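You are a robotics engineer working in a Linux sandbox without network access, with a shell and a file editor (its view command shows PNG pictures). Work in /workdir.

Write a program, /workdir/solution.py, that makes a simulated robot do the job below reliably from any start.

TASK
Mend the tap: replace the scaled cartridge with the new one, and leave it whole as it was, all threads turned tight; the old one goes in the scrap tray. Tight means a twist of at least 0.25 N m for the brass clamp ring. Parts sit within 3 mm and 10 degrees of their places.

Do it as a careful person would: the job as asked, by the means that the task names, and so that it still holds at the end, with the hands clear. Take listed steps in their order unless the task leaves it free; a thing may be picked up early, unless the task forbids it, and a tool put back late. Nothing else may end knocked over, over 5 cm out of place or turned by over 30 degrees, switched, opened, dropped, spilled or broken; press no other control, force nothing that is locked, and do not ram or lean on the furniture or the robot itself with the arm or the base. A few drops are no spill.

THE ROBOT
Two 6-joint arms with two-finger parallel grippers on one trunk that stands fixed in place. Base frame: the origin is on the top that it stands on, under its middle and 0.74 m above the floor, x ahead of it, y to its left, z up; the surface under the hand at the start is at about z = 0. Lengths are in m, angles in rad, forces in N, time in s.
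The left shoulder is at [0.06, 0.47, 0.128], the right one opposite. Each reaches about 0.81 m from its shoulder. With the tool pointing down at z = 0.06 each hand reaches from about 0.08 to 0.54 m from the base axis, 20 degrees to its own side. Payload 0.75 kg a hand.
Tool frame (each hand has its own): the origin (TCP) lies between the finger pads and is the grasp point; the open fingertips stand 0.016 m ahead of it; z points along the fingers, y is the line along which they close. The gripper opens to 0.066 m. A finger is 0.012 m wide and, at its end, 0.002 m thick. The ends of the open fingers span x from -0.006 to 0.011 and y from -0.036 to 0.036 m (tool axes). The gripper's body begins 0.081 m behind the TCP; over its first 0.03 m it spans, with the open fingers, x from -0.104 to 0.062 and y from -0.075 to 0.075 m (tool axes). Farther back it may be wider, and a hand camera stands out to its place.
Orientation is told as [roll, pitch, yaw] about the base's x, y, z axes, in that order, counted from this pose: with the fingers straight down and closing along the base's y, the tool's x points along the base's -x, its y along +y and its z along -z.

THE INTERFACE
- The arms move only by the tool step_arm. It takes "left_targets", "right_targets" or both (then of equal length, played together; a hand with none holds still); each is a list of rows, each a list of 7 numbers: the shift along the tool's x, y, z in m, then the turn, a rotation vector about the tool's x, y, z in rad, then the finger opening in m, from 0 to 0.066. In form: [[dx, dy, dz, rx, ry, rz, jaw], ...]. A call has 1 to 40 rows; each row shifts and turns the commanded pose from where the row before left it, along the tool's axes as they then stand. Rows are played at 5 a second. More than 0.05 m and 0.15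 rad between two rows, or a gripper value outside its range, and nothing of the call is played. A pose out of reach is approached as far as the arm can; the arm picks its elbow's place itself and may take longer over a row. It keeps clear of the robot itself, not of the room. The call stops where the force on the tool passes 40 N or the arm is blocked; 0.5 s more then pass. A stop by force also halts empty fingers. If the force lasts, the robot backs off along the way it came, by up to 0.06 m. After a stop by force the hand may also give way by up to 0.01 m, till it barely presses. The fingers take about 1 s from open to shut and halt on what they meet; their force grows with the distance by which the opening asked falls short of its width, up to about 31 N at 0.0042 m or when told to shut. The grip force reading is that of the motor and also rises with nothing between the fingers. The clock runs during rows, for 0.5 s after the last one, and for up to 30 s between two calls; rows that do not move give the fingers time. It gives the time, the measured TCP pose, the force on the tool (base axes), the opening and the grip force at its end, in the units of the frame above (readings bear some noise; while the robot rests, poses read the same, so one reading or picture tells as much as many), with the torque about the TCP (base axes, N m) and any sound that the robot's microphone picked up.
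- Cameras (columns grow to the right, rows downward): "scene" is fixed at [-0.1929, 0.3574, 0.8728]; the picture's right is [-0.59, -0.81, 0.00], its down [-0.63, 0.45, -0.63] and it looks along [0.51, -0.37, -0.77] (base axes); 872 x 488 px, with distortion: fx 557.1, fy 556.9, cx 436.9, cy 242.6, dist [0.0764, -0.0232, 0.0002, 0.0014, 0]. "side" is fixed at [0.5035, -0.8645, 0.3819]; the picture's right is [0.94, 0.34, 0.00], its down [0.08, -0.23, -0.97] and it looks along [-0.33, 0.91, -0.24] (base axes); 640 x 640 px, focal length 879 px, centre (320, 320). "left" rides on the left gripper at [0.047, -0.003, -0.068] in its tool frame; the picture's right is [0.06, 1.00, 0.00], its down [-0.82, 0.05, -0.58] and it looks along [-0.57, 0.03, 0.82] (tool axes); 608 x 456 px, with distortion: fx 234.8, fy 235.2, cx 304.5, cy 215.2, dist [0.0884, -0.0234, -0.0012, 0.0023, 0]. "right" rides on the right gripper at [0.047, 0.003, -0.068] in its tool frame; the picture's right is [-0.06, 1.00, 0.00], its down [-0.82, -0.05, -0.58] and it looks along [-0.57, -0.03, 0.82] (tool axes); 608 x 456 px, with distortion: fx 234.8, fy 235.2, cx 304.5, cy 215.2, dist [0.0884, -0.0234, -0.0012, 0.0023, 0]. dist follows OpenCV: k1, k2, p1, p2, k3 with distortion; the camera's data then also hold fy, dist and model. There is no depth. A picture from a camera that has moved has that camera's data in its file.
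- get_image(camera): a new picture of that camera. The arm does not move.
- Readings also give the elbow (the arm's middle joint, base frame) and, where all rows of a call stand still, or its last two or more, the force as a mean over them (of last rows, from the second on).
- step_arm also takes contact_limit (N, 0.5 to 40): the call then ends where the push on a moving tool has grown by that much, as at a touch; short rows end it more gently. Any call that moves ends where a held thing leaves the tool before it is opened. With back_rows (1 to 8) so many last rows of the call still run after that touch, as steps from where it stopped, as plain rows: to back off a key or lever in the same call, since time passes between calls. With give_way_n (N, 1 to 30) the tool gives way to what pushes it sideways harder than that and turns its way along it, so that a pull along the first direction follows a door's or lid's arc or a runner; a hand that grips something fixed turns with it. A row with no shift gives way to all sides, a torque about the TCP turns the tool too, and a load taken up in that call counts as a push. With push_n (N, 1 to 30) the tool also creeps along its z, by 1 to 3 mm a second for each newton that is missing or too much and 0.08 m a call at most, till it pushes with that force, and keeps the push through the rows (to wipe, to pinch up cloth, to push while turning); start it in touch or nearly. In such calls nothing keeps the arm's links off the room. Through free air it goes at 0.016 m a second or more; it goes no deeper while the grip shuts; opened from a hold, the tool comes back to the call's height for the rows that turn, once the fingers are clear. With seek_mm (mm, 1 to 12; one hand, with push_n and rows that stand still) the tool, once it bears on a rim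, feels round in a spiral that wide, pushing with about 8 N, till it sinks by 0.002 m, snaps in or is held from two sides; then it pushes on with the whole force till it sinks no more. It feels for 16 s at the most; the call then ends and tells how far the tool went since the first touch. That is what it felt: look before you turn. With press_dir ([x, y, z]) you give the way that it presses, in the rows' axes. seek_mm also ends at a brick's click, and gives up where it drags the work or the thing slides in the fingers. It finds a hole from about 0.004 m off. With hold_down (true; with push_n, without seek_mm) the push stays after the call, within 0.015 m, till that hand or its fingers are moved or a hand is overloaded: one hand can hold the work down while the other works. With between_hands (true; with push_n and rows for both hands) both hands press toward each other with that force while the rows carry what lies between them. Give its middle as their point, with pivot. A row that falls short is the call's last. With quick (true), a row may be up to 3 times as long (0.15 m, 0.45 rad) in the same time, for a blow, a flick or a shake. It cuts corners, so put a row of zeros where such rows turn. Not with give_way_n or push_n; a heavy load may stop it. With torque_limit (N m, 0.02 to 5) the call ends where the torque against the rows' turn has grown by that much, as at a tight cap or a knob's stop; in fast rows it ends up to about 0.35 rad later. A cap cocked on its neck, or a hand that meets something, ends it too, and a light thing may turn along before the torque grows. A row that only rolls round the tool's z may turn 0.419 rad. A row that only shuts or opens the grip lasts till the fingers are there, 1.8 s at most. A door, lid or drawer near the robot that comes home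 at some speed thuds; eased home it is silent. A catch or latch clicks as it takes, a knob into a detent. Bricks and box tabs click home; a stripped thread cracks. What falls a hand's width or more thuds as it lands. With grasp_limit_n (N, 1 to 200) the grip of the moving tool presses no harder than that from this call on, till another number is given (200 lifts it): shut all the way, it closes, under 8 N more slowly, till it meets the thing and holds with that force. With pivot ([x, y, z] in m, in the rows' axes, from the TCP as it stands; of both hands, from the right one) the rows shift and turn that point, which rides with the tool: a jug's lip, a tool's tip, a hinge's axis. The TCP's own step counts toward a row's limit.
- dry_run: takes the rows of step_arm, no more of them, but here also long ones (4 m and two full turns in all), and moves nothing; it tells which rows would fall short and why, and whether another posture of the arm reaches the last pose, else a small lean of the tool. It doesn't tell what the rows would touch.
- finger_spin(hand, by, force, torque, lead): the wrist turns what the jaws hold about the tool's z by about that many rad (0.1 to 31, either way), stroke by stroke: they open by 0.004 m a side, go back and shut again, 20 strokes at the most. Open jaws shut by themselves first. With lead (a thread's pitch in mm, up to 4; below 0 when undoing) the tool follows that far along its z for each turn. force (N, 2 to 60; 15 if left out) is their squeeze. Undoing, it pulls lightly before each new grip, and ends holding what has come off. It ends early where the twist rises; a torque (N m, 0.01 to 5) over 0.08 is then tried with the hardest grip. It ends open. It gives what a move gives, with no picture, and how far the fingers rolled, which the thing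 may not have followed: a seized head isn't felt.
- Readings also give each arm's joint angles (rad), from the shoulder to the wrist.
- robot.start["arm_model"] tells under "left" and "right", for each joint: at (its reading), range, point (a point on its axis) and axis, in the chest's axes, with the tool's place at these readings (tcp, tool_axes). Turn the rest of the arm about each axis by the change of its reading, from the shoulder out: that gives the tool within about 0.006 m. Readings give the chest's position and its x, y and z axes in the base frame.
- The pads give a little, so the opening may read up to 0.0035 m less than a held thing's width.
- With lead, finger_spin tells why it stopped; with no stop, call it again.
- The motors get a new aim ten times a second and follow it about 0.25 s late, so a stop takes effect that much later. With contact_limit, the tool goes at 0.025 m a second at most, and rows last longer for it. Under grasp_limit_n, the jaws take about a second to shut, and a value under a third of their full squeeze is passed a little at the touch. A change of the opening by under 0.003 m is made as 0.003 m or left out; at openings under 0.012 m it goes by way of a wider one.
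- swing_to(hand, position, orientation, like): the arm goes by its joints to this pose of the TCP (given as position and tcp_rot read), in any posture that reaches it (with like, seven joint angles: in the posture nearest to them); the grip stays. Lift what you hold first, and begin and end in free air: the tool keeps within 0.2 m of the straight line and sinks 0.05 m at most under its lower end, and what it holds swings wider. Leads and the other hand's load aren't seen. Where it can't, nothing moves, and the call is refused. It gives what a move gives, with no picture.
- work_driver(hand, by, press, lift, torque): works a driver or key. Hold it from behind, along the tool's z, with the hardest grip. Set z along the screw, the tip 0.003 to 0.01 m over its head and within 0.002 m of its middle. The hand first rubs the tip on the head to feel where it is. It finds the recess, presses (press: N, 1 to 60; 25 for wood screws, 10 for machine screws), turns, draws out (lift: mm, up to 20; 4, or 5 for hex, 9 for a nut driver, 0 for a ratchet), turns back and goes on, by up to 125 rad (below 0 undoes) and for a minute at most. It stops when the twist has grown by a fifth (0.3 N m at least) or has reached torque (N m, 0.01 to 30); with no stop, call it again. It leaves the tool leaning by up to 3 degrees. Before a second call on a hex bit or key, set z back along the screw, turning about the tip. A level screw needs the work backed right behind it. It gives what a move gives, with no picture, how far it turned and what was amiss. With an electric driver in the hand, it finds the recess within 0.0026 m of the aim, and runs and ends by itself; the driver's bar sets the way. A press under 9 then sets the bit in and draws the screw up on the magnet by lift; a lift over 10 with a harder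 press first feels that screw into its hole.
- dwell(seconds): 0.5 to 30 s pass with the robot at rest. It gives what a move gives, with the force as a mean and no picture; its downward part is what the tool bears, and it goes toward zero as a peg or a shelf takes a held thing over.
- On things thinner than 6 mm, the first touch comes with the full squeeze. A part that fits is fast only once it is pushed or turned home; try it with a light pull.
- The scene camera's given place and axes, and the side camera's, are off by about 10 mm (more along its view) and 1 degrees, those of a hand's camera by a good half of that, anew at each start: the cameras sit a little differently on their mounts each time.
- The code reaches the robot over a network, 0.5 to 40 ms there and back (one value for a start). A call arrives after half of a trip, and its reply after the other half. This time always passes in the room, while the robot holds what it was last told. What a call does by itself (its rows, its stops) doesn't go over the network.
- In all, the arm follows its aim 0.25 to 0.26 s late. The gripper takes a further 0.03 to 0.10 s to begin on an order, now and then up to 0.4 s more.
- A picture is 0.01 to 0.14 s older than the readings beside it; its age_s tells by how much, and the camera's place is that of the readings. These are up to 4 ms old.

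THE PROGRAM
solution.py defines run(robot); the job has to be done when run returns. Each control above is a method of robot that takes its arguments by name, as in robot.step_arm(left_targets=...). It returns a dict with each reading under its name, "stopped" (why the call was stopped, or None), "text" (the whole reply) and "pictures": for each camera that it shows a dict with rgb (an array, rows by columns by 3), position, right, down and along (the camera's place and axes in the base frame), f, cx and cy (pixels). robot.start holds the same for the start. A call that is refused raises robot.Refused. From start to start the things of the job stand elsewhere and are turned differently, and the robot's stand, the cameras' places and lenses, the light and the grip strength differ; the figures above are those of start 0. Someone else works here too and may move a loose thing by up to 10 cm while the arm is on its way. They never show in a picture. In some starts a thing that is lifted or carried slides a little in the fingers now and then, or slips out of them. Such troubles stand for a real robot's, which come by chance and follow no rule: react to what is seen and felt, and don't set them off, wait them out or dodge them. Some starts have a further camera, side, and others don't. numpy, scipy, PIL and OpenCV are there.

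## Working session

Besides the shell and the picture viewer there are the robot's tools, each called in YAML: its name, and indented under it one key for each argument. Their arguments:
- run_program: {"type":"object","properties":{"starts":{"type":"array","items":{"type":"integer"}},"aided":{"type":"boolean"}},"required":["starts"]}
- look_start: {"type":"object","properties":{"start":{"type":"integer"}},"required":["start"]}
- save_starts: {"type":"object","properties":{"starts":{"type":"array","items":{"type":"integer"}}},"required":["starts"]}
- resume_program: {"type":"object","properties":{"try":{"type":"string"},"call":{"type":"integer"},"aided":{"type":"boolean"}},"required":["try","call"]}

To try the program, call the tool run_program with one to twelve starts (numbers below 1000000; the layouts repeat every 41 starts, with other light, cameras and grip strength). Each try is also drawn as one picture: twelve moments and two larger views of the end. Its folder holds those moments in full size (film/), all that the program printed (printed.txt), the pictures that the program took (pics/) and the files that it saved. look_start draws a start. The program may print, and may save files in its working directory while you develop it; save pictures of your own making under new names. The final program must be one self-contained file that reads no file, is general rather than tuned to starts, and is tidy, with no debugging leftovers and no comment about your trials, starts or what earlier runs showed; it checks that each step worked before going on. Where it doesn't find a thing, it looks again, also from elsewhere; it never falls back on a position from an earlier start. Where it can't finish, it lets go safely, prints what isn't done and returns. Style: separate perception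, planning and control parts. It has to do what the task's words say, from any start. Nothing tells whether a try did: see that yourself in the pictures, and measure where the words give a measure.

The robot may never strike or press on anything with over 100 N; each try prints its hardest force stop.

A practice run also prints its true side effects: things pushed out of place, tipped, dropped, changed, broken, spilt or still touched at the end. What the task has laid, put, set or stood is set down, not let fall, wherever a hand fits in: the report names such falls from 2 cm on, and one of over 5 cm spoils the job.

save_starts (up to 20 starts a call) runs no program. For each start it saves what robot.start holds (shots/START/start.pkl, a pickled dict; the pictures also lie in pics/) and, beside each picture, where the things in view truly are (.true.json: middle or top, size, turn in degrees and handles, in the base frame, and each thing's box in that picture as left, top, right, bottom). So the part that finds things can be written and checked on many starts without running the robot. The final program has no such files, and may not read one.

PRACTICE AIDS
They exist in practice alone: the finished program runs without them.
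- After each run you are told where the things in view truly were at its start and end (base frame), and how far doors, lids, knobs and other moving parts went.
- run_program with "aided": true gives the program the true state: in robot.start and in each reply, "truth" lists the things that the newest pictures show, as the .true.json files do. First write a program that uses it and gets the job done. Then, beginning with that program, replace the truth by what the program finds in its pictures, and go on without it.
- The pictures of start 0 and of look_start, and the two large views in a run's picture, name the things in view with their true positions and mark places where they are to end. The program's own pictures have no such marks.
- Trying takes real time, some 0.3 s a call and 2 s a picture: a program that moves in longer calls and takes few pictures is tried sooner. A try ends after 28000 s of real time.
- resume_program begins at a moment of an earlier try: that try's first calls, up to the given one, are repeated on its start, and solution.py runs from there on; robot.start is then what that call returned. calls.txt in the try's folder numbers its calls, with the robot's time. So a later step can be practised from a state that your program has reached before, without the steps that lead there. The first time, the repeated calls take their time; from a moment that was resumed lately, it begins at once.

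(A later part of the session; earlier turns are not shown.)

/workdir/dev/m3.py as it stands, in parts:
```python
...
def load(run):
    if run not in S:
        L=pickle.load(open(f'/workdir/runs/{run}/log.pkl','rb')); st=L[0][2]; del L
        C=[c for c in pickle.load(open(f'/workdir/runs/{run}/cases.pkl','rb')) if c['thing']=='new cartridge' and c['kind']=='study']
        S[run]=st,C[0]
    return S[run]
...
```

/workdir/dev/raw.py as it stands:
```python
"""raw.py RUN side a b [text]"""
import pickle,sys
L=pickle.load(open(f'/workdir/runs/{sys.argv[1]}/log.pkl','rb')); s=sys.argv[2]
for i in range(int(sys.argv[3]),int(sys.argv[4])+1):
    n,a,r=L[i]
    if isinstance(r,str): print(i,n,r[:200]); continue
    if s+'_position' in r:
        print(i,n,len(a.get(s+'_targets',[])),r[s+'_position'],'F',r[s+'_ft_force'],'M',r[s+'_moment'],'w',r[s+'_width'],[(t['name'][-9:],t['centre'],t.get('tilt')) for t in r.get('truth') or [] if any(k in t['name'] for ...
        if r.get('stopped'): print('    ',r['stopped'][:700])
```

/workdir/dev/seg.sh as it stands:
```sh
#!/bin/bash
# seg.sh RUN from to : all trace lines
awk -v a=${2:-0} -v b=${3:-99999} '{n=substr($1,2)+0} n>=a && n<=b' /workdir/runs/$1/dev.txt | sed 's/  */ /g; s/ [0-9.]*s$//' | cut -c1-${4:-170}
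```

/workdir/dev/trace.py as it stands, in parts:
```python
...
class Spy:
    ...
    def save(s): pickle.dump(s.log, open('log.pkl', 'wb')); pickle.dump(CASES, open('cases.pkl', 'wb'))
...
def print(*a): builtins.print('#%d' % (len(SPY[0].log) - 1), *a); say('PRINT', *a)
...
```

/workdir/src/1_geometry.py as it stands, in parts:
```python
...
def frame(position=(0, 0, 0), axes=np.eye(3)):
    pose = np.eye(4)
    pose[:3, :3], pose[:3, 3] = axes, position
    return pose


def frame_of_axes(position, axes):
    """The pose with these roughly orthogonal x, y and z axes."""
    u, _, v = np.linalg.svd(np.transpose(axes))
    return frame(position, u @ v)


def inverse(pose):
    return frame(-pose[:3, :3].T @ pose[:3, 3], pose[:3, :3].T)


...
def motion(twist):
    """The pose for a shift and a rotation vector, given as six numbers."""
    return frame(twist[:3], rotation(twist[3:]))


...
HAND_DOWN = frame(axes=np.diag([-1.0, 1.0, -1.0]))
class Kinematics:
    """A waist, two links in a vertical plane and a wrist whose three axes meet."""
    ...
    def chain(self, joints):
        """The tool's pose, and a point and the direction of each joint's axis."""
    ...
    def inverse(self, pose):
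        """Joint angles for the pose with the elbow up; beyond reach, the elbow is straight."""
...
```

```bash
cd /workdir && python dev/raw.py 029_start108 right 205 226 scaled; dev/seg.sh 029_start108 241 300
```

```text
206 step_arm 2 [0.2384, -0.2273, 0.179] F [1.1, 0.7, -8.4] M [0.26, -0.27, 0.1] w 0.0529 []
207 step_arm 18 [0.2, 0.079, 0.1782] F [-4.5, -23.7, -6.3] M [0.31, -0.18, 0.05] w 0.0529 []
208 step_arm 2 [0.1988, 0.0803, 0.1679] F [5.5, 20.5, 6.0] M [-0.33, 0.14, -0.02] w 0.0529 []
210 step_arm 4 [0.1998, 0.083, 0.1149] F [5.0, 15.6, 5.5] M [-0.32, 0.13, 0.02] w 0.0529 [('cartridge', [0.208, 0.068, 0.118], 0)]
211 step_arm 2 [0.1988, 0.0831, 0.1234] F [-1.3, -1.8, -8.1] M [0.32, -0.14, -0.03] w 0.0529 [('cartridge', [0.208, 0.068, 0.118], 0)]
212 step_arm 2 [0.1988, 0.0841, 0.124] F [7.9, 31.7, 4.4] M [-0.38, -0.03, -0.09] w 0.0529 [('cartridge', [0.208, 0.068, 0.118], 0)]
213 step_arm 2 [0.1981, 0.0828, 0.1254] F [9.0, 33.6, 6.0] M [-0.34, 0.15, -0.04] w 0.0529 [('cartridge', [0.208, 0.068, 0.118], 0)]
214 step_arm 2 [0.1979, 0.0823, 0.1268] F [-0.4, -4.3, -1.9] M [0.04, 0.01, -0.03] w 0.0529 [('cartridge', [0.208, 0.068, 0.118], 0)]
216 step_arm 2 [0.1981, 0.0827, 0.1279] F [-5.3, -22.2, -7.4] M [0.34, -0.03, -0.04] w 0.0529 [('cartridge', [0.208, 0.068, 0.118], 0)]
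217 step_arm 2 [0.1982, 0.083, 0.1319] F [-6.5, -25.5, -7.8] M [0.35, -0.03, 0.05] w 0.0529 [('cartridge', [0.208, 0.068, 0.118], 0)]
218 step_arm 2 [0.1982, 0.0836, 0.1326] F [-3.4, -11.9, -1.3] M [-0.25, 0.04, -0.03] w 0.0529 [('cartridge', [0.208, 0.068, 0.118], 0)]
219 step_arm 2 [0.1988, 0.0846, 0.1301] F [1.5, 8.5, 6.1] M [-0.29, 0.14, 0.05] w 0.0529 [('cartridge', [0.208, 0.068, 0.118], 0)]
220 step_arm 2 [0.1993, 0.0841, 0.1311] F [-1.9, -11.1, -7.2] M [0.33, 0.02, 0.09] w 0.0529 [('cartridge', [0.208, 0.068, 0.118], 0)]
221 step_arm 2 [0.1995, 0.085, 0.1385] F [-5.0, -24.5, -7.5] M [0.36, -0.02, 0.08] w 0.0529 [('cartridge', [0.208, 0.068, 0.118], 0)]
222 step_arm 2 [0.1988, 0.0842, 0.1381] F [4.7, 24.1, 13.1] M [-0.7, 0.27, 0.0] w 0.0214 [('cartridge', [0.209, 0.069, 0.118], 1)]
223 step_arm 2 [0.1988, 0.0843, 0.1381] F [-6.5, -33.6, -15.6] M [0.47, -0.07, 0.02] w 0.0214 [('cartridge', [0.209, 0.069, 0.118], 1)]
224 step_arm 2 [0.1996, 0.0848, 0.1382] F [2.4, 8.7, 0.2] M [-0.28, 0.18, 0.0] w 0.0525 [('cartridge', [0.209, 0.069, 0.118], 1)]
225 step_arm 4 [0.1979, 0.0837, 0.1801] F [0.2, -0.3, -7.9] M [0.31, -0.18, 0.03] w 0.0525 [('cartridge', [0.209, 0.069, 0.118], 1)]
226 step_arm 7 [0.1961, 0.0835, 0.3276] F [-0.1, -3.3, -8.5] M [0.29, 0.01, 0.05] w 0.0525 [('cartridge', [0.209, 0.069, 0.118], 1)]
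#241 refit_in_place tap 0.62 moved [ 1. -2.4 0.2] yaw 1.0 tilt 0.5 lean 0.5 yaw -59.3 | true@241 [0.19, 0.059, 0.055] d=[-1 -1 0] yaw -59.0 tilt 0
#241 study tap 0.62 moved [ 1. -2.4 0.2] yaw 1.0 tilt 0.5 lean 0.5 yaw -59.3 | true@241 [0.19, 0.059, 0.055] d=[-1 -1 0] yaw -59.0 tilt 0
#241 _search scaled cartridge 0.14 . t=407
#253 rummage_on_table scaled cartridge 0.33 moved [-179.5 -40.7 -78.5] yaw 46.5 tilt 103.5 lean 103.4 yaw -13.8 | true@253 [0.209, 0.069, 0.118] d=[-197 -33 -96] yaw -59.
#253 rummage_on_tap scaled cartridge 0.61 moved [ 0.6 -2.1 0. ] yaw 0.4 tilt 1.4 lean 1.4 yaw -59.8 | true@253 [0.209, 0.069, 0.118] d=[-2 -2 0] yaw -59.0 tilt 1
#253 locate scaled cartridge 0.61 moved [ 0.6 -2.1 0. ] yaw 0.4 tilt 1.4 lean 1.4 yaw -59.8 | true@253 [0.209, 0.069, 0.118] d=[-2 -2 0] yaw -59.0 tilt 1
#253 _study scaled cartridge t=431
#265 rummage_on_table scaled cartridge 0.00 moved [-205.9 -68. -83.7] yaw 59.8 tilt 1.4 lean 0.0 yaw 0.0 | true@265 [0.209, 0.069, 0.118] d=[-208 -69 -84] yaw -59.0 tilt 
#265 rummage_on_tap scaled cartridge 0.58 moved [0.4 0. 0.1] yaw 1.5 tilt 0.2 lean 1.4 yaw -58.4 | true@265 [0.209, 0.069, 0.118] d=[-2 -2 0] yaw -59.0 tilt 1
#265 locate scaled cartridge 0.58 moved [0.4 0. 0.1] yaw 1.5 tilt 0.2 lean 1.4 yaw -58.4 | true@265 [0.209, 0.069, 0.118] d=[-2 -2 0] yaw -59.0 tilt 1
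#265 study scaled cartridge 0.54 moved [0.2 0.1 0.1] yaw 0.7 tilt 1.4 lean 0.0 yaw -59.1 | true@265 [0.209, 0.069, 0.118] d=[-2 -2 0] yaw -59.0 tilt 1
#265 plan scaled cartridge L 4.27 w 35 lean 39 roll -94; standing lean 40
#265 plan scaled cartridge R 0.33 w 35 lean 9 roll -1; standing lean 10
#271 refit_in_place tap 0.54 moved [-1. 2.2 -0.1] yaw -1.0 tilt 0.1 lean 0.4 yaw -60.3 | true@271 [0.19, 0.059, 0.055] d=[-2 1 0] yaw -59.0 tilt 0
#277 refit_in_place tap 0.44 moved [ 0.4 0.7 -0.2] yaw 0.0 tilt 0.0 lean 0.5 yaw -60.3 | true@277 [0.19, 0.059, 0.055] d=[-2 2 0] yaw -59.0 tilt 0
#279 pinch scaled cartridge 0.0336 force 32.6
#280 press F=0 in tap [[ 1.1 -1.2 0.6] mm, lean [-0.2 0.2], yaw 0.2] w 0.0336 Fz -14.5
#281 press F=4 in tap [[ 1.3 -1.4 0.7] mm, lean [-0.4 0.4], yaw 0.3] w 0.0336 Fz -15.8
#282 press F=8 in tap [[ 1. -0.9 2.2] mm, lean [-0.4 0.3], yaw 0.3] w 0.0336 Fz -19.4
#283 press F=8 in tap [[ 0.6 -0.7 3.9] mm, lean [-0.3 0.1], yaw 0.2] w 0.0336 Fz -19.5
#284 press F=8 in tap [[ 0.6 -0.8 6.5] mm, lean [-0.3 0.2], yaw -0.0] w 0.0336 Fz -18.7
#285 press F=8 in tap [[ 0.8 -0.7 8.9] mm, lean [-0.3 0.2], yaw 0.0] w 0.0336 Fz -19.5
#286 press F=8 in tap [[ 0.5 -0.6 12.7] mm, lean [-0.3 0.2], yaw 0.0] w 0.0336 Fz -16.4
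#287 press F=8 in tap [[ 0.7 -0.7 16.5] mm, lean [-0.3 0.2], yaw -0.0] w 0.0336 Fz -24.1
#288 press F=8 in tap [[ 1. -1.2 19.9] mm, lean [-0.3 0.2], yaw -0.0] w 0.0336 Fz -25.6
#289 press F=8 in tap [[-1. 1.1 28.9] mm, lean [ 0.4 -0.5], yaw 0.1] w 0.0336 Fz -8.4
#290 press F=8 in tap [[-2.2 0.4 40.4] mm, lean [ 0.9 -0.3], yaw 0.2] w 0.0336 Fz -7.0
#294 refit_held scaled cartridge 0.35 moved [-0.2 -0.2 0.1] yaw 0.3 tilt 0.2 lean 0.5 yaw -89.4 | true@294 [0.277, -0.201, 0.109] d=[-6 0 -1] yaw -89.0 tilt 0
#294 refit_in_place scrap tray 0.71 moved [-0.4 -0. 0. ] yaw 0.1 tilt 0.1 lean 0.2 yaw 115.5 | true@294 [0.247, -0.23, 0.018] d=[-6 1 -1] yaw -63.0 tilt 0
#294 set_down right . t=520
#297 press F=0 in tap [[ 277.7 -117.5 -81.4] mm, lean [ 0.3 -0.8], yaw -29.8] w 0.0336 Fz 11.3
```

```bash
cd /workdir && dev/seg.sh 029_start103 790 840; echo; dev/seg.sh 029_start111 385 425; for r in runs/029_*; do echo $r $(grep -c "roll -324" $r/dev.txt) $(grep "roll -324" $r/dev.txt | tail -1 | awk '{print $5}'); done
```

```text
#790 roll -1.5 at -19.8 M 0.67 z 117.8 w 0.0487
#793 fit dome t=1181
#793 _slide_on dome t=1181
#793 plan dome L none
#793 plan dome R 0.60 w 58 lean 0 roll 1; standing lean 0
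#796 refit_in_place dome 0.47 moved [ 0.1 0.3 -0.9] yaw -0.0 tilt 0.2 lean 0.5 yaw -90.2 | true@796 [0.222, -0.176, 0.019] d=[ 0 -3 -3] yaw -90.0 tilt 0
#801 refit_in_place dome 0.40 moved [0.6 0.3 0.4] yaw 0.0 tilt 0.2 lean 0.6 yaw -90.2 | true@801 [0.222, -0.176, 0.019] d=[ 0 -3 -2] yaw -90.0 tilt 0
#805 pinch dome 0.0563 force 32.4
#809 refit_held dome 0.62 moved [-1.4 -1.6 1.5] yaw 0.3 tilt 0.6 lean 6.6 yaw -94.6 | true@809 [0.331, 0.016, 0.188] d=[ 4 -1 11] yaw -95.0 tilt 5
#809 refit_in_place tap 0.23 moved [4.1 6.9 0.7] yaw 0.4 tilt 0.7 lean 0.1 yaw -94.5 | true@809 [0.289, -0.015, 0.055] d=[4 0 1] yaw -95.0 tilt 0
#809 PRINT Trouble: the tap is not where it was.
#809 put_aside right t=1201
#813 refit_held dome 0.54 moved [ 0. -0. 0.5] yaw 0.1 tilt 0.3 lean 0.8 yaw -89.9 | true@813 [0.221, -0.178, 0.047] d=[-2 -5 0] yaw -90.0 tilt 1
#813 set_down right . t=1207
#817 press F=0 in tap [[164. -74.7 -99.5] mm, lean [ 0.3 -0.9], yaw 4.7] w 0.0563 Fz 13.1
#821 refit_in_place dome 0.42 moved [ 0.7 0.7 -2. ] yaw 0.1 tilt 0.4 lean 0.4 yaw -89.9 | true@821 [0.222, -0.176, 0.019] d=[-1 -3 -2] yaw -90.0 tilt 0
#821 fit dome t=1214
#821 _slide_on dome t=1214
#821 _study tap t=1214
#834 refit_in_place tap 0.64 moved [-0. -0.3 -0.2] yaw -0.3 tilt 0.7 lean 0.0 yaw -95.2 | true@834 [0.289, -0.015, 0.055] d=[ 0 -6 0] yaw -95.0 tilt 0
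#834 study tap 0.64 moved [-0. -0.3 -0.2] yaw -0.3 tilt 0.7 lean 0.0 yaw -95.2 | true@834 [0.289, -0.015, 0.055] d=[ 0 -6 0] yaw -95.0 tilt 0
#834 plan dome L none
#834 plan dome R 0.60 w 58 lean 0 roll 1; standing lean 0
#837 refit_in_place dome 0.45 moved [ 0. 0.5 -1.1] yaw 0.2 tilt 0.2 lean 0.6 yaw -89.7 | true@837 [0.222, -0.176, 0.019] d=[-1 -3 -3] yaw -90.0 tilt 0

#390 refit_in_place tap 0.45 moved [-0.3 0.1 0.8] yaw -0.0 tilt 0.2 lean 1.1 yaw -56.0 | true@390 [0.191, -0.022, 0.055] d=[-2 -1 1] yaw -57.0 tilt 0
#390 study tap 0.45 moved [-0.3 0.1 0.8] yaw -0.0 tilt 0.2 lean 1.1 yaw -56.0 | true@390 [0.191, -0.022, 0.055] d=[-2 -1 1] yaw -57.0 tilt 0
#390 plan new cartridge L 0.07 w 35 lean 1 roll -10; standing lean 0
#390 plan new cartridge R 0.08 w 35 lean 1 roll 4; standing lean 0
#396 refit_in_place tap 0.41 moved [ 0.5 -1.4 -1.7] yaw 0.2 tilt 0.5 lean 1.0 yaw -55.8 | true@396 [0.191, -0.022, 0.055] d=[-1 -3 -1] yaw -57.0 tilt 0
#402 refit_in_place tap 0.24 moved [0.2 0.2 0. ] yaw 0.2 tilt 0.8 lean 0.3 yaw -55.6 | true@402 [0.191, -0.022, 0.055] d=[-1 -2 -1] yaw -57.0 tilt 0
#402 PRINT Trouble: the tap is not where it was.
#403 fit new cartridge t=613
#403 _slide_on new cartridge t=613
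#403 _study tap t=613
#420 refit_in_place tap 0.45 moved [-0.4 1.3 1.6] yaw -0.3 tilt 0.5 lean 1.2 yaw -56.1 | true@420 [0.191, -0.022, 0.055] d=[-2 -1 1] yaw -57.0 tilt 0
#420 study tap 0.45 moved [-0.4 1.3 1.6] yaw -0.3 tilt 0.5 lean 1.2 yaw -56.1 | true@420 [0.191, -0.022, 0.055] d=[-2 -1 1] yaw -57.0 tilt 0
#420 plan new cartridge L 0.10 w 35 lean 1 roll 19; standing lean 0
#420 plan new cartridge R 0.08 w 35 lean 1 roll 4; standing lean 0
#423 refit_in_place tap 0.45 moved [-0. -0.1 -0.9] yaw 0.2 tilt 0.2 lean 0.9 yaw -55.9 | true@423 [0.191, -0.022, 0.055] d=[-2 -1 0] yaw -57.0 tilt 0
runs/029_start100 4 28.3
runs/029_start101 4 26.0
runs/029_start102 4 24.4
runs/029_start103 4 28.8
runs/029_start104 4 45.3
runs/029_start105 4 39.8
runs/029_start106 7 156.7
runs/029_start107 4 25.2
runs/029_start108 5 40.1
runs/029_start109 4 30.5
runs/029_start110 4 43.2
runs/029_start111 0
```

```bash
cd /workdir && cat dev/n2.py | head -40; cat > dev/q1.py <<'E'
"""q1.py RUN side a b : commanded and measured joints"""
import pickle,sys,numpy as np
exec(open('/workdir/src/1_geometry.py').read())
np.set_printoptions(precision=2,suppress=True,linewidth=200)
L=pickle.load(open(f'/workdir/runs/{sys.argv[1]}/log.pkl','rb')); s=sys.argv[2]
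st=L[0][2]; K=Kinematics(st['arm_model'][s], frame_of_axes(st['chest position'], st['chest axes']))
def P(r): return frame(r[s+'_position'], Rotation.from_euler('xyz', r[s+'_tcp_rot']).as_matrix()@HAND_DOWN[:3,:3])
cmd=P(st)
for i,(n,a,r) in enumerate(L[:int(sys.argv[4])+1]):
    if isinstance(r,str): continue
    if n=='swing_to' and a['hand']==s: cmd=frame(a['position'],Rotation.from_euler('xyz',a['orientation']).as_matrix()@HAND_DOWN[:3,:3])
    if n=='step_arm' and s+'_targets' in a:
        for row in a[s+'_targets']: cmd=cmd@motion(np.array(row[:6]))
        if r.get('stopped'): cmd=P(r)
        if i>=int(sys.argv[3]):
            q=K.inverse(P(r)); print(i,len(a[s+'_targets']),'q',np.degrees(q),'cmd-q',np.degrees(K.inverse(cmd)-q),'z %.1f'%(1000*r[s+'_position'][2]),'F',r[s+'_ft_force'])
E
python dev/q1.py 029_start108 right 205 226; python dev/q1.py 029_start108 right 268 282
```

```text
import pickle,numpy as np
np.set_printoptions(precision=2,suppress=True,linewidth=200)
D=pickle.load(open('/workdir/dev/joints.pkl','rb'))
for name,f in (('F at tcp',lambda A:A[:,13:19]),('M',lambda A:A[:,19:25]),('F at wrist',lambda A:A[:,25:31]+1e-9)):
 print(name)
 for run in list(D)[:12:4]:
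  for side,A in D[run].items():
    q,lag,tau=A[:,1:7],A[:,7:13],f(A); out=[]
    for j in range(6):
        dl,dt,dq=np.diff(lag[:,j]),np.diff(tau[:,j]),np.abs(np.diff(q,axis=0)).max(1)
        m=dq<0.03; K=np.sum(dt[m]*dl[m])/np.sum(dl[m]**2)+1e-9; res=dl[m]-dt[m]/K
        b=np.degrees(lag[:,j]-tau[:,j]/K)
        out.append('K%6.1f c%.2f b%5.2f±%.2f'%(K,np.corrcoef(dl[m],dt[m])[0,1],np.clip(b.mean(),-9,9),min(b.std(),9)))
    print(run[9:],side[0],' | '.join(out))
206 2 q [  55.49  -11.89  112.58   -2.78   76.44 -158.34] cmd-q [ 0.02 -1.75 -0.8  -0.05  0.31  0.1 ] z 179.0 F [1.1, 0.7, -8.4]
207 18 q [ 76.57  49.19  21.77  -2.58 104.13 -75.06] cmd-q [ 0.14  1.69 -4.65  0.1   2.18  0.23] z 178.2 F [-4.5, -23.7, -6.3]
208 2 q [ 76.71  49.3   23.59  -2.54 102.9  -75.07] cmd-q [ 0.04 -2.12  0.08 -0.04 -0.32 -0.08] z 167.9 F [5.5, 20.5, 6.0]
210 4 q [ 76.84  49.08  34.3   -2.97  94.69 -73.72] cmd-q [ 0.15 -0.91 -0.6   0.04  0.34  0.12] z 114.9 F [5.0, 15.6, 5.5]
211 2 q [ 76.85  49.01  32.8   -2.71  95.93 -73.86] cmd-q [ 0.18 -3.07 -0.32  0.11 -0.06  0.05] z 123.4 F [-1.3, -1.8, -8.1]
212 2 q [ 76.86  48.99  32.72  -2.67  95.72 -73.96] cmd-q [ 0.2  -3.48  1.06 -0.   -0.77 -0.  ] z 124.0 F [7.9, 31.7, 4.4]
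213 2 q [ 76.93  47.62  35.05  -2.74  94.3  -73.91] cmd-q [ 0.16 -2.54 -0.82  0.1   0.37 -0.15] z 125.4 F [9.0, 33.6, 6.0]
214 2 q [ 76.93  47.54  34.92  -2.72  94.56 -73.97] cmd-q [-0.03 -0.53 -1.79  0.02  0.87 -0.03] z 126.8 F [-0.4, -4.3, -1.9]
216 2 q [ 76.93  47.55  34.71  -2.77  94.6  -73.98] cmd-q [-0.03 -0.31 -2.15  0.08  1.16 -0.09] z 127.9 F [-5.3, -22.2, -7.4]
217 2 q [ 76.93  47.37  34.28  -2.77  94.84 -73.89] cmd-q [-0.02  0.09 -2.17  0.03  1.18 -0.19] z 131.9 F [-6.5, -25.5, -7.8]
218 2 q [ 76.95  47.61  33.71  -2.78  95.13 -73.89] cmd-q [-0.05  0.16 -1.85  0.05  1.04 -0.1 ] z 132.6 F [-3.4, -11.9, -1.3]
219 2 q [ 76.94  48.53  32.44  -2.87  95.8  -73.93] cmd-q [-0.02 -0.57 -0.26  0.12  0.14 -0.05] z 130.1 F [1.5, 8.5, 6.1]
220 2 q [ 76.96  48.54  32.24  -3.09  96.05 -73.97] cmd-q [-0.04 -2.49  0.17  0.26 -0.22 -0.07] z 131.1 F [-1.9, -11.1, -7.2]
221 2 q [ 76.99  48.53  30.84  -3.18  96.83 -73.9 ] cmd-q [-0.05 -1.39  0.32  0.12 -0.36 -0.16] z 138.5 F [-5.0, -24.5, -7.5]
222 2 q [ 77.01  48.4   31.15  -3.11  96.87 -73.85] cmd-q [-0.08 -1.26  0.02  0.05 -0.4  -0.21] z 138.1 F [4.7, 24.1, 13.1]
223 2 q [ 77.02  49.29  29.45  -3.12  98.1  -73.85] cmd-q [-0.03 -2.28  0.62  0.04 -0.82 -0.1 ] z 138.1 F [-6.5, -33.6, -15.6]
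224 2 q [ 77.02  49.09  29.84  -3.33  97.62 -73.81] cmd-q [-0.04 -2.08  0.24  0.25 -0.34 -0.14] z 138.2 F [2.4, 8.7, 0.2]
225 4 q [ 77.13  46.68  26.38  -3.26  99.86 -73.84] cmd-q [ 0.1  -1.55 -3.41 -0.03  1.57 -0.06] z 180.1 F [0.2, -0.3, -7.9]
226 7 q [ 77.33  34.38  23.49  -3.29  92.89 -74.01] cmd-q [-0.03 -3.12  1.08  0.06 -1.02  0.07] z 327.6 F [-0.1, -3.3, -8.5]
269 22 q [76.56 31.61 29.75 -2.61 90.88 -0.47] cmd-q [-0.19 -2.29 -0.74  0.42  0.26 -0.16] z 319.7 F [7.3, 29.6, 16.4]
270 11 q [76.37 34.73 49.43 -2.36 83.02 -0.54] cmd-q [-0.07 -0.27 -0.25 -0.04  0.1  -0.04] z 176.7 F [1.2, 4.6, 7.0]
272 4 q [76.61 37.05 54.   -2.89 76.24  0.87] cmd-q [ 0.02 -0.48  0.19  0.15 -0.12  0.3 ] z 131.6 F [1.4, 3.4, 6.1]
273 2 q [76.6  36.9  54.94 -2.52 75.62  0.75] cmd-q [ 0.09 -2.11 -0.43  0.11  0.37  0.19] z 127.9 F [4.9, 19.0, 4.0]
274 2 q [76.58 36.92 54.81 -2.69 76.13  0.75] cmd-q [ 0.16 -2.16 -1.22 -0.08  0.69  0.06] z 128.1 F [-0.5, -2.7, -7.0]
275 2 q [76.74 36.89 54.05 -2.73 76.54  0.95] cmd-q [ 0.08 -2.16 -0.56  0.12  0.03 -0.13] z 132.7 F [0.9, 0.9, -2.5]
276 2 q [76.74 36.94 54.51 -2.74 75.91  0.98] cmd-q [-0.1  -1.35 -0.01  0.09  0.2   0.03] z 129.9 F [2.6, 13.8, 4.3]
278 2 q [76.74 37.02 54.36 -2.74 76.1   0.97] cmd-q [-0.1  -1.38 -0.28  0.08  0.28  0.08] z 129.9 F [-0.7, -1.6, -1.5]
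279 2 q [76.71 37.03 54.33 -2.74 76.11  0.95] cmd-q [-0.07 -1.4  -0.26  0.07  0.28  0.1 ] z 129.9 F [0.8, 3.9, -0.3]
280 2 q [76.7  36.9  54.4  -2.73 76.45  0.91] cmd-q [-0.08 -1.18 -1.62  0.07  1.21  0.1 ] z 130.5 F [-5.1, -20.4, -14.5]
281 2 q [76.69 37.17 53.89 -2.71 76.98  0.83] cmd-q [-0.09 -1.11 -1.57  0.07  0.61  0.16] z 130.5 F [-6.0, -23.9, -15.8]
282 2 q [76.73 37.26 53.46 -2.83 77.27  0.87] cmd-q [-0.13 -3.35 -1.49  0.23 -0.22  0.02] z 132.0 F [-4.6, -15.7, -19.4]
```

```bash
cd /workdir && cat > dev/q2.py <<'E'
"""collect commanded and measured joints of all calls"""
import pickle,sys,glob,numpy as np
exec(open('/workdir/src/1_geometry.py').read())
out=[]
for ri,run in enumerate(sorted(glob.glob('/workdir/runs/029_*'))):
  L=pickle.load(open(run+'/log.pkl','rb')); st=L[0][2]
  for si,s in enumerate(('left','right')):
    K=Kinematics(st['arm_model'][s], frame_of_axes(st['chest position'], st['chest axes']))
    def P(r): return frame(r[s+'_position'], Rotation.from_euler('xyz', r[s+'_tcp_rot']).as_matrix()@HAND_DOWN[:3,:3])
    cmd=P(st); lastq=K.inverse(cmd); lastc=lastq
    for i,(n,a,r) in enumerate(L):
        if isinstance(r,str): continue
        if n=='swing_to' and a['hand']==s: cmd=frame(a['position'],Rotation.from_euler('xyz',a['orientation']).as_matrix()@HAND_DOWN[:3,:3])
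        if n=='step_arm' and s+'_targets' in a:
            for row in a[s+'_targets']: cmd=cmd@motion(np.array(row[:6]))
            if r.get('stopped'): cmd=P(r); continue
            q=K.inverse(P(r)); c=K.inverse(cmd); raw=np.array(r[s+'_joint angles'])[K.used] if s+'_joint angles' in r else q
            pose,pts,axes=K.chain(q); tau=np.cross(axes,pose[:3,3]-pts)@np.array(r[s+'_ft_force'])+axes@np.array(r[s+'_moment'])
            out.append(np.r_[ri,si,i,len(a[s+'_targets']),r[s+'_width'],np.degrees([*q,*c,*lastq,*lastc,*raw]),tau]); lastq,lastc=q,c
  del L
np.save('/workdir/dev/q2.npy',out)
E
python dev/q2.py; cat > dev/q3.py <<'E'
import numpy as np
np.set_printoptions(precision=2,suppress=True,linewidth=200)
A=np.load('/workdir/dev/q2.npy'); q,c,lq,lc,raw,tau=[A[:,5+6*k:11+6*k] for k in range(6)]; e=c-q
print('raw-q',np.abs(raw-q).max(0), (raw-q).std(0))
free=A[:,4]>0.06
for lo,hi in ((15,25),(25,35),(35,45),(45,55),(55,70),(70,90),(90,130)):
    m=free&(q[:,2]>lo)&(q[:,2]<=hi)
    print(lo,hi,m.sum(),'e3',np.percentile(e[m,2],[2,16,50,84,98]),'e5',np.percentile(e[m,4],[2,16,50,84,98]),'e2',np.percentile(e[m,1],[2,16,50,84,98]))
E
python dev/q3.py
```

```text
raw-q [0.18 1.11 2.29 0.31 1.18 0.32] [0.04 0.07 0.11 0.05 0.08 0.06]
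15 25 20 e3 [-2.02 -0.89 -0.32  1.46  2.36] e5 [-1.66 -1.2  -0.3   0.2   0.68] e2 [-3.26 -1.96 -1.18 -0.54  0.14]
25 35 86 e3 [-3.67 -1.82 -0.68  0.71  2.39] e5 [-1.87 -0.87  0.1   0.78  1.71] e2 [-2.82 -1.77 -0.52  0.1   1.06]
35 45 56 e3 [-2.06 -1.43 -0.64  0.06  0.87] e5 [-0.67 -0.32  0.11  0.6   0.99] e2 [-2.86 -2.41 -0.53 -0.04  0.4 ]
45 55 79 e3 [-1.86 -1.44 -0.71  0.03  0.98] e5 [-1.12 -0.3   0.18  0.56  0.93] e2 [-2.82 -2.44 -0.47 -0.01  0.25]
55 70 447 e3 [-1.64 -1.   -0.42  0.64  2.11] e5 [-1.78 -0.67 -0.05  0.38  0.76] e2 [-2.88 -2.46 -1.08 -0.17  0.22]
70 90 546 e3 [-1.06 -0.58 -0.12  0.33  1.1 ] e5 [-1.21 -0.61 -0.21  0.12  0.42] e2 [-2.41 -1.94 -1.12 -0.31  0.06]
90 130 708 e3 [-1.2  -0.83 -0.19  0.23  0.69] e5 [-0.64 -0.34 -0.02  0.25  0.57] e2 [-2.07 -1.59 -0.87  0.18  0.5 ]
```

```bash
cd /workdir && cat >> dev/q3.py <<'E'
m=free&(q[:,2]<45)
for a,qq,rr,ee,dc,dq,t in list(zip(A[m],q[m],raw[m],e[m],(c-lc)[m],(q-lq)[m],tau[m]))[:90]:
    print(a[:4].astype(int),'bend %.1f raw %.1f'%(qq[2],rr[2]),'e',ee[[1,2,4]],'dc',dc[[1,2,4]],'dq',dq[[1,2,4]],'tau/K',np.degrees(t/[43,265,227,10,37,10.4])[[1,2,4]])
E
python dev/q3.py | tail -90
```

```text
[0 0 5 3] bend 43.6 raw 43.6 e [-0.27 -0.79  0.09] dc [  5.   -13.14   9.25] dq [  5.26 -12.35   9.16] tau/K [0.57 1.41 6.06]
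[ 0  0 40 30] bend 25.7 raw 25.9 e [-2.75  2.1  -1.86] dc [ 56.2  -70.29  -1.09] dq [ 59.22 -72.26   0.51] tau/K [0.57 0.86 4.7 ]
[ 0  0 41  6] bend 36.1 raw 36.0 e [-0.92  0.89 -0.53] dc [ 4.42  9.22 -0.22] dq [ 2.59 10.43 -1.55] tau/K [-0.53 -0.58 -1.63]
[ 0  0 47 10] bend 31.4 raw 31.2 e [-0.67 -0.13 -0.17] dc [ 10.23 -21.41  13.89] dq [ 10.42 -21.73  14.02] tau/K [0.56 1.2  6.68]
[ 0  0 51 14] bend 34.2 raw 33.9 e [-0.91  0.38 -0.51] dc [ 10.81 -21.57  15.68] dq [  9.23 -21.5   15.77] tau/K [0.55 1.24 6.77]
[ 0  1 60 29] bend 28.5 raw 28.5 e [-0.12 -0.95  0.28] dc [ 56.58 -70.76  13.68] dq [ 56.59 -69.64  13.3 ] tau/K [0.58 1.17 6.42]
[  0   1 475   6] bend 26.7 raw 26.9 e [-0.51 -0.35 -0.04] dc [  9.7  -39.97  28.41] dq [  9.65 -40.12  28.37] tau/K [0.52 1.09 6.38]
[ 1  0 41 28] bend 28.3 raw 28.4 e [-0.42 -0.88 -0.31] dc [ 55.56 -69.74  11.06] dq [ 56.28 -69.85  11.77] tau/K [0.55 1.15 6.84]
[ 1  0 58 22] bend 33.3 raw 33.3 e [-0.55 -0.33  0.05] dc [ 30.24 -49.14  35.86] dq [ 30.64 -49.58  36.08] tau/K [0.74 1.49 7.48]
[ 1  0 60  5] bend 26.4 raw 26.8 e [-2.54 -0.6   0.06] dc [-6.75 -7.2  -1.62] dq [-4.75 -6.94 -1.64] tau/K [0.8  0.55 0.24]
[  1   0 458   6] bend 22.2 raw 22.0 e [-0.66  0.1  -0.29] dc [  9.14 -39.05  25.77] dq [  9.2  -39.84  26.18] tau/K [0.49 0.94 5.86]
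[1 1 3 3] bend 28.2 raw 28.1 e [-1.95 -0.84  0.41] dc [-3.97 -2.09 -2.68] dq [-2.01 -1.25 -3.09] tau/K [-0.49 -1.35 -8.6 ]
[ 1  1 64 29] bend 25.2 raw 24.7 e [-1.95 -0.88  0.02] dc [ 55.91 -69.15 -10.17] dq [ 57.8  -68.81 -10.36] tau/K [ 0.05 -0.38 -3.67]
[ 1  1 65  7] bend 34.6 raw 34.5 e [ 0.13 -0.71  0.41] dc [5.12 9.51 0.74] dq [3.05 9.34 0.35] tau/K [-0.45 -0.34 -0.64]
[ 1  1 69 11] bend 28.2 raw 28.4 e [-0.03 -1.46  0.31] dc [ 16.9  -25.28  17.16] dq [ 14.49 -23.66  16.3 ] tau/K [0.77 1.46 8.65]
[ 1  1 71 10] bend 28.3 raw 28.1 e [-0.13 -1.2   0.18] dc [-2.17  0.34 -0.81] dq [-2.07  0.08 -0.67] tau/K [0.42 0.9  5.39]
[ 1  1 73 10] bend 33.6 raw 33.8 e [-0.23 -0.88  0.4 ] dc [-0.34  5.67 -1.48] dq [-0.24  5.35 -1.71] tau/K [-0.29 -0.23 -0.62]
[ 1  1 75 13] bend 32.5 raw 32.5 e [-1.82 -1.66  0.49] dc [-3.67 -1.87  1.64] dq [-2.08 -1.09  1.55] tau/K [0.79 0.59 0.59]
[ 1  1 79  5] bend 44.3 raw 44.2 e [ 0.17 -1.42  0.39] dc [  7.78 -28.07  21.5 ] dq [  5.28 -26.32  20.46] tau/K [0.83 1.65 7.4 ]
[ 2  0 38 30] bend 24.7 raw 25.0 e [-2.69  2.12 -1.51] dc [ 55.2  -68.61  -1.47] dq [ 58.12 -71.76   0.34] tau/K [-0.58 -1.   -5.7 ]
[ 2  0 39  7] bend 35.5 raw 35.5 e [-0.66  0.05  0.1 ] dc [5.9  8.75 1.24] dq [ 3.87 10.82 -0.37] tau/K [0.62 1.23 5.95]
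[ 2  0 45 10] bend 30.7 raw 30.7 e [ 0.09 -1.54  0.7 ] dc [ 13.89 -27.51  18.22] dq [ 13.63 -26.81  17.81] tau/K [0.86 1.56 8.02]
[ 2  0 49 15] bend 32.6 raw 32.4 e [-0.53 -0.32 -0.06] dc [ 14.55 -27.3   19.94] dq [ 12.33 -26.68  19.68] tau/K [0.81 1.48 7.33]
[ 2  0 55 21] bend 28.3 raw 28.1 e [-0.22 -0.95  0.52] dc [ 25.26 -44.17  30.34] dq [ 25.03 -43.74  29.79] tau/K [0.64 1.27 7.27]
[ 2  0 57  5] bend 27.5 raw 27.4 e [-2.42 -0.88 -0.24] dc [-10.41  -0.74  -7.55] dq [-8.22 -0.81 -6.79] tau/K [0.88 0.63 0.93]
[ 2  1 60 29] bend 20.9 raw 21.3 e [-1.87 -0.15 -0.48] dc [ 60.52 -77.16  12.24] dq [ 61.17 -77.    13.06] tau/K [ 0.28  0.14 -0.19]
[ 2  1 67 10] bend 42.5 raw 42.4 e [-0.37 -0.63  0.15] dc [ 13.35 -25.2   17.71] dq [ 13.59 -25.63  17.91] tau/K [0.71 1.69 7.9 ]
[  2   1 465   6] bend 22.2 raw 22.0 e [-0.55 -0.5   0.04] dc [  9.5  -39.64  26.06] dq [  9.37 -39.27  25.74] tau/K [0.66 1.08 6.22]
[3 0 6 3] bend 43.1 raw 42.9 e [-0.08 -0.79  0.24] dc [  5.02 -13.2    9.29] dq [  5.1  -12.41   9.05] tau/K [0.46 1.23 5.41]
[ 3  0 39 28] bend 29.1 raw 28.9 e [-1.48 -2.12  1.  ] dc [ 56.5  -69.83  -3.55] dq [ 58.34 -68.95  -4.38] tau/K [0.68 0.59 1.29]
[ 3  0 40  6] bend 35.4 raw 35.4 e [ 0.3  -1.42  0.91] dc [5.03 7.08 1.42] dq [3.26 6.38 1.51] tau/K [-0.56 -0.48 -0.83]
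[ 3  0 46 10] bend 28.9 raw 29.0 e [-0.47 -0.66  0.11] dc [  7.17 -16.69  10.25] dq [  7.66 -17.88  11.13] tau/K [0.64 1.31 7.49]
[ 3  0 50 14] bend 33.0 raw 33.0 e [-0.47 -0.61  0.03] dc [  8.02 -16.35  11.91] dq [  6.25 -16.24  11.77] tau/K [0.13 0.46 2.99]
[ 3  0 56 21] bend 28.1 raw 28.0 e [ 0.11 -1.71  0.62] dc [ 20.66 -37.3   24.47] dq [ 20.55 -36.89  24.31] tau/K [0.75 1.32 7.2 ]
[ 3  0 60  6] bend 23.7 raw 23.4 e [-0.35 -0.82  0.2 ] dc [  4.99 -24.33  10.36] dq [  3.08 -23.89  10.15] tau/K [0.61 1.06 6.56]
[3 1 3 3] bend 44.9 raw 44.7 e [-0.1  -1.13  0.62] dc [  4.92 -13.02   9.16] dq [  5.02 -11.89   8.54] tau/K [0.61 1.55 6.64]
[ 3  1 64 28] bend 23.8 raw 23.7 e [-1.02 -0.59 -0.01] dc [ 57.31 -71.91  -2.15] dq [ 58.6  -72.35  -1.87] tau/K [-0.48 -0.79 -4.53]
[ 3  1 65  7] bend 31.3 raw 31.1 e [-0.1  -0.61  0.54] dc [6.15 7.51 2.11] dq [5.23 7.52 1.56] tau/K [-0.49 -0.43 -0.95]
[ 3  1 71 10] bend 37.1 raw 37.1 e [ 0.41 -2.31  1.08] dc [  5.95 -14.04   8.74] dq [  5.42 -12.98   8.1 ] tau/K [0.15 0.49 2.96]
[ 3  1 75 14] bend 28.5 raw 28.4 e [-0.11 -1.35  0.29] dc [ 12.45 -24.84  17.38] dq [ 10.22 -23.75  16.72] tau/K [0.27 0.77 5.01]
[  3   1 104  13] bend 37.0 raw 36.6 e [-0.63 -0.23 -0.26] dc [ 4.28 -7.57  3.35] dq [ 4.76 -8.56  4.02] tau/K [0.89 1.75 8.42]
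[  3   1 106  13] bend 35.1 raw 34.7 e [-0.67 -0.34 -0.07] dc [ 1.12 -2.03  0.82] dq [ 1.17 -1.93  0.63] tau/K [-0.71 -0.94 -3.37]
[  3   1 108  13] bend 41.9 raw 41.9 e [-2.73  0.4  -0.43] dc [-5.61  7.6  -3.47] dq [-3.55  6.86 -3.11] tau/K [-0.61 -1.75 -9.  ]
[  3   1 109   2] bend 42.2 raw 42.1 e [-2.56 -0.83  0.26] dc [-0.19 -0.94  0.54] dq [-0.37  0.3  -0.15] tau/K [ 0.57  0.07 -2.43]
[  3   1 113   3] bend 34.9 raw 34.7 e [-0.45 -0.37 -0.11] dc [  5.13 -13.14   9.39] dq [  3.42 -13.4    9.67] tau/K [0.73 1.58 8.13]
[  3   1 381  31] bend 25.3 raw 25.0 e [-2.99  2.32 -1.63] dc [ 56.25 -70.73   0.72] dq [ 59.11 -72.41   1.77] tau/K [0.75 0.9  3.78]
[  3   1 384  13] bend 39.3 raw 39.3 e [-0.5  -0.39 -0.31] dc [ 3.83 -7.71  3.61] dq [ 3.74 -6.2   2.95] tau/K [0.6  1.19 5.65]
[  3   1 385   2] bend 38.7 raw 38.6 e [-0.63 -0.18 -0.31] dc [ 0.01 -0.38  0.19] dq [ 0.15 -0.59  0.19] tau/K [0.63 1.58 8.15]
[  3   1 387  13] bend 32.9 raw 32.6 e [-1.    0.54 -0.8 ] dc [ 2.76 -5.08  2.33] dq [ 3.13 -5.8   2.81] tau/K [-0.4  -0.52 -1.85]
[  3   1 389  13] bend 38.9 raw 38.7 e [-2.86  0.7  -0.74] dc [-4.3   6.18 -2.91] dq [-2.44  6.02 -2.97] tau/K [-0.06 -0.8  -5.56]
[  3   1 390   2] bend 38.6 raw 38.6 e [-2.86  0.01 -0.48] dc [-0.42 -1.    0.57] dq [-0.43 -0.31  0.31] tau/K [0.91 0.83 1.35]
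[  3   1 392   2] bend 38.3 raw 38.2 e [-0.64 -1.13  0.08] dc [ 2.06 -1.37  0.96] dq [-0.16 -0.23  0.4 ] tau/K [0.89 1.52 6.54]
[  3   1 554  13] bend 37.4 raw 37.3 e [-0.68 -0.18 -0.31] dc [ 5.48 -6.98  3.04] dq [ 4.43 -8.    3.78] tau/K [0.72 1.47 7.27]
[  3   1 556  13] bend 35.4 raw 35.3 e [-0.9   0.1  -0.36] dc [ 0.85 -1.69  0.16] dq [ 1.07 -1.97  0.21] tau/K [-0.34 -0.28 -0.24]
[  3   1 557   2] bend 36.5 raw 36.5 e [-2.64  0.12 -0.23] dc [-1.64  1.15  0.2 ] dq [0.09 1.12 0.07] tau/K [-0.54 -1.64 -9.42]
[  3   1 559   2] bend 34.1 raw 34.0 e [-0.02 -1.26  0.45] dc [ 2.73 -3.82  2.56] dq [ 0.1  -2.44  1.87] tau/K [0.64 1.29 6.65]
[  3   1 560  13] bend 42.4 raw 42.2 e [-2.61  0.1  -0.14] dc [-6.16  9.61 -5.4 ] dq [-3.57  8.24 -4.81] tau/K [-0.02 -0.79 -5.39]
[  3   1 561   2] bend 42.1 raw 42.2 e [-3.    0.5  -0.68] dc [-0.41  0.1   0.53] dq [-0.02 -0.3   1.06] tau/K [ 0.69  0.4  -0.73]
[  3   1 563   2] bend 41.1 raw 40.9 e [-0.51 -1.09  0.29] dc [ 2.28 -2.57  1.52] dq [-0.22 -0.98  0.56] tau/K [0.84 1.66 7.43]
[  3   1 826  13] bend 41.3 raw 41.2 e [-0.02 -1.53  0.41] dc [ 5.05 -6.78  3.01] dq [ 2.83 -5.22  2.45] tau/K [-0.06  0.37  3.1 ]
[  3   1 828  13] bend 34.3 raw 34.1 e [-0.88  0.25 -0.42] dc [ 2.92 -5.2   2.25] dq [ 3.78 -6.97  3.08] tau/K [0.79 1.64 8.56]
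[  3   1 830  13] bend 40.1 raw 40.0 e [-2.46 -0.31  0.11] dc [-4.28  5.25 -2.49] dq [-2.7   5.81 -3.03] tau/K [-0.47 -1.66 -9.22]
[  3   1 831   2] bend 40.7 raw 40.7 e [-2.26 -0.65  0.42] dc [-0.34  0.29  0.32] dq [-0.54  0.63  0.02] tau/K [-0.58 -1.75 -9.55]
[  3   1 959   4] bend 45.0 raw 45.0 e [ 0.07 -1.51  0.67] dc [  2.46 -11.68   9.9 ] dq [  1.03 -10.72   9.42] tau/K [0.71 1.7  7.89]
[  3   1 961   6] bend 28.9 raw 29.3 e [ 0.02 -1.55  0.53] dc [ -3.13 -16.11   5.08] dq [ -3.08 -16.07   5.23] tau/K [0.97 1.64 8.56]
[4 0 5 3] bend 33.3 raw 33.4 e [ 0.21 -1.53  0.7 ] dc [  6.57 -16.4   10.72] dq [  6.36 -14.87  10.02] tau/K [0.59 1.29 6.55]
[ 4  0 39 30] bend 22.9 raw 23.4 e [-0.59 -0.73 -0.52] dc [ 57.64 -72.93   2.3 ] dq [ 58.79 -73.47   3.4 ] tau/K [0.5  0.95 6.2 ]
[ 4  0 40  7] bend 39.1 raw 39.1 e [ 0.7  -1.59  0.73] dc [ 2.44 15.28 -4.43] dq [ 1.15 16.14 -5.69] tau/K [-0.61 -0.54 -0.66]
[ 4  0 46 10] bend 33.3 raw 33.2 e [-0.22 -0.82  0.04] dc [ 12.37 -25.02  16.83] dq [ 12.52 -25.19  17.07] tau/K [0.77 1.52 7.78]
[ 4  0 50 15] bend 35.8 raw 36.2 e [-0.55 -0.2  -0.11] dc [ 13.24 -25.33  19.03] dq [ 11.22 -24.91  18.79] tau/K [-0.51 -0.5  -1.04]
[ 4  1 59 30] bend 24.4 raw 24.1 e [-0.92 -0.06 -0.59] dc [ 57.13 -73.06  12.18] dq [ 58.1  -73.56  12.76] tau/K [0.47 0.94 5.93]
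[5 0 6 3] bend 29.0 raw 28.9 e [ 0.64 -2.47  1.04] dc [  7.97 -19.08  12.23] dq [  7.32 -16.61  11.19] tau/K [0.66 1.33 7.09]
[ 5  0 39 30] bend 31.6 raw 31.5 e [-1.11 -3.09  1.42] dc [ 54.52 -65.98 -11.44] dq [ 55.87 -64.01 -12.51] tau/K [-0.4  -1.26 -8.06]
[ 5  0 40  7] bend 35.6 raw 35.5 e [ 0.3  -2.09  1.  ] dc [7.41 5.02 3.72] dq [6.   4.02 4.15] tau/K [0.59 1.28 6.67]
[ 5  0 44 11] bend 29.2 raw 29.3 e [ 0.89 -3.24  1.39] dc [ 16.79 -25.43  17.31] dq [ 13.66 -22.98  16.12] tau/K [0.16 0.53 3.74]
[ 5  0 46 10] bend 28.0 raw 27.8 e [-0.45 -2.09  0.66] dc [-1.76 -0.02 -0.54] dq [-0.42 -1.17  0.19] tau/K [0.27 0.42 2.24]
[ 5  0 48 10] bend 32.9 raw 33.1 e [-0.13 -1.24  0.44] dc [-0.75  5.75 -2.27] dq [-1.07  4.89 -2.04] tau/K [-0.22 -0.05  0.78]
[ 5  0 50 13] bend 32.3 raw 32.4 e [-1.62 -2.36  1.35] dc [-3.81 -1.71  2.19] dq [-2.32 -0.58  1.28] tau/K [-0.13 -0.9  -6.65]
[ 5  1 57 29] bend 43.5 raw 43.6 e [-0.44 -0.2  -0.42] dc [ 48.83 -55.15   7.07] dq [ 47.57 -54.25   7.36] tau/K [0.05 0.28 1.88]
[  5   1 389   6] bend 30.7 raw 30.8 e [-1.65  2.05 -1.5 ] dc [ 10.69 -34.5   25.21] dq [  9.8  -35.82  26.04] tau/K [0.71 1.38 6.91]
[  5   1 635  29] bend 28.1 raw 28.1 e [-1.74  2.55 -1.89] dc [ 55.31 -67.75  12.68] dq [ 56.59 -69.84  14.24] tau/K [0.64 1.24 6.51]
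[  5   1 650   6] bend 31.8 raw 31.8 e [-1.7   2.82 -1.99] dc [ 10.18 -33.75  25.09] dq [  9.36 -35.79  26.24] tau/K [0.61 1.33 6.93]
[  5   1 741  36] bend 33.0 raw 33.1 e [-0.97  1.12 -0.98] dc [ 53.38 -64.98  11.49] dq [ 54.17 -64.85  12.15] tau/K [0.6  1.38 7.02]
[  5   1 755   6] bend 29.4 raw 29.4 e [-1.39  1.69 -1.33] dc [ 11.13 -35.98  26.26] dq [  9.69 -36.47  26.44] tau/K [0.61 1.31 7.07]
[  5   1 858  32] bend 32.1 raw 32.2 e [-1.04  1.18 -1.12] dc [ 54.   -65.36  11.74] dq [ 54.96 -65.96  12.46] tau/K [0.6  1.25 6.3 ]
[  5   1 873   6] bend 32.8 raw 33.0 e [-0.93  0.74 -1.01] dc [  9.93 -33.89  24.94] dq [  8.46 -34.25  25.31] tau/K [0.57 1.32 6.89]
[   5    1 1116   29] bend 28.4 raw 28.4 e [-0.43  0.18 -0.36] dc [ 56.2  -70.16  13.62] dq [ 56.69 -69.29  13.72] tau/K [0.59 1.26 7.02]
[   5    1 1130    6] bend 32.6 raw 32.4 e [-1.22  1.58 -1.01] dc [ 10.11 -33.89  25.15] dq [  8.86 -34.78  25.55] tau/K [0.5  1.29 6.98]
[   5    1 1145   36] bend 29.4 raw 29.3 e [-1.55  2.21 -1.41] dc [ 54.72 -66.66  12.44] dq [ 56.7  -68.7   14.02] tau/K [0.55 1.1  5.75]
[   5    1 1162    6] bend 27.1 raw 27.1 e [-1.32  1.47 -0.99] dc [ 11.81 -37.26  26.54] dq [ 10.26 -37.72  27.13] tau/K [0.59 1.21 6.71]
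```

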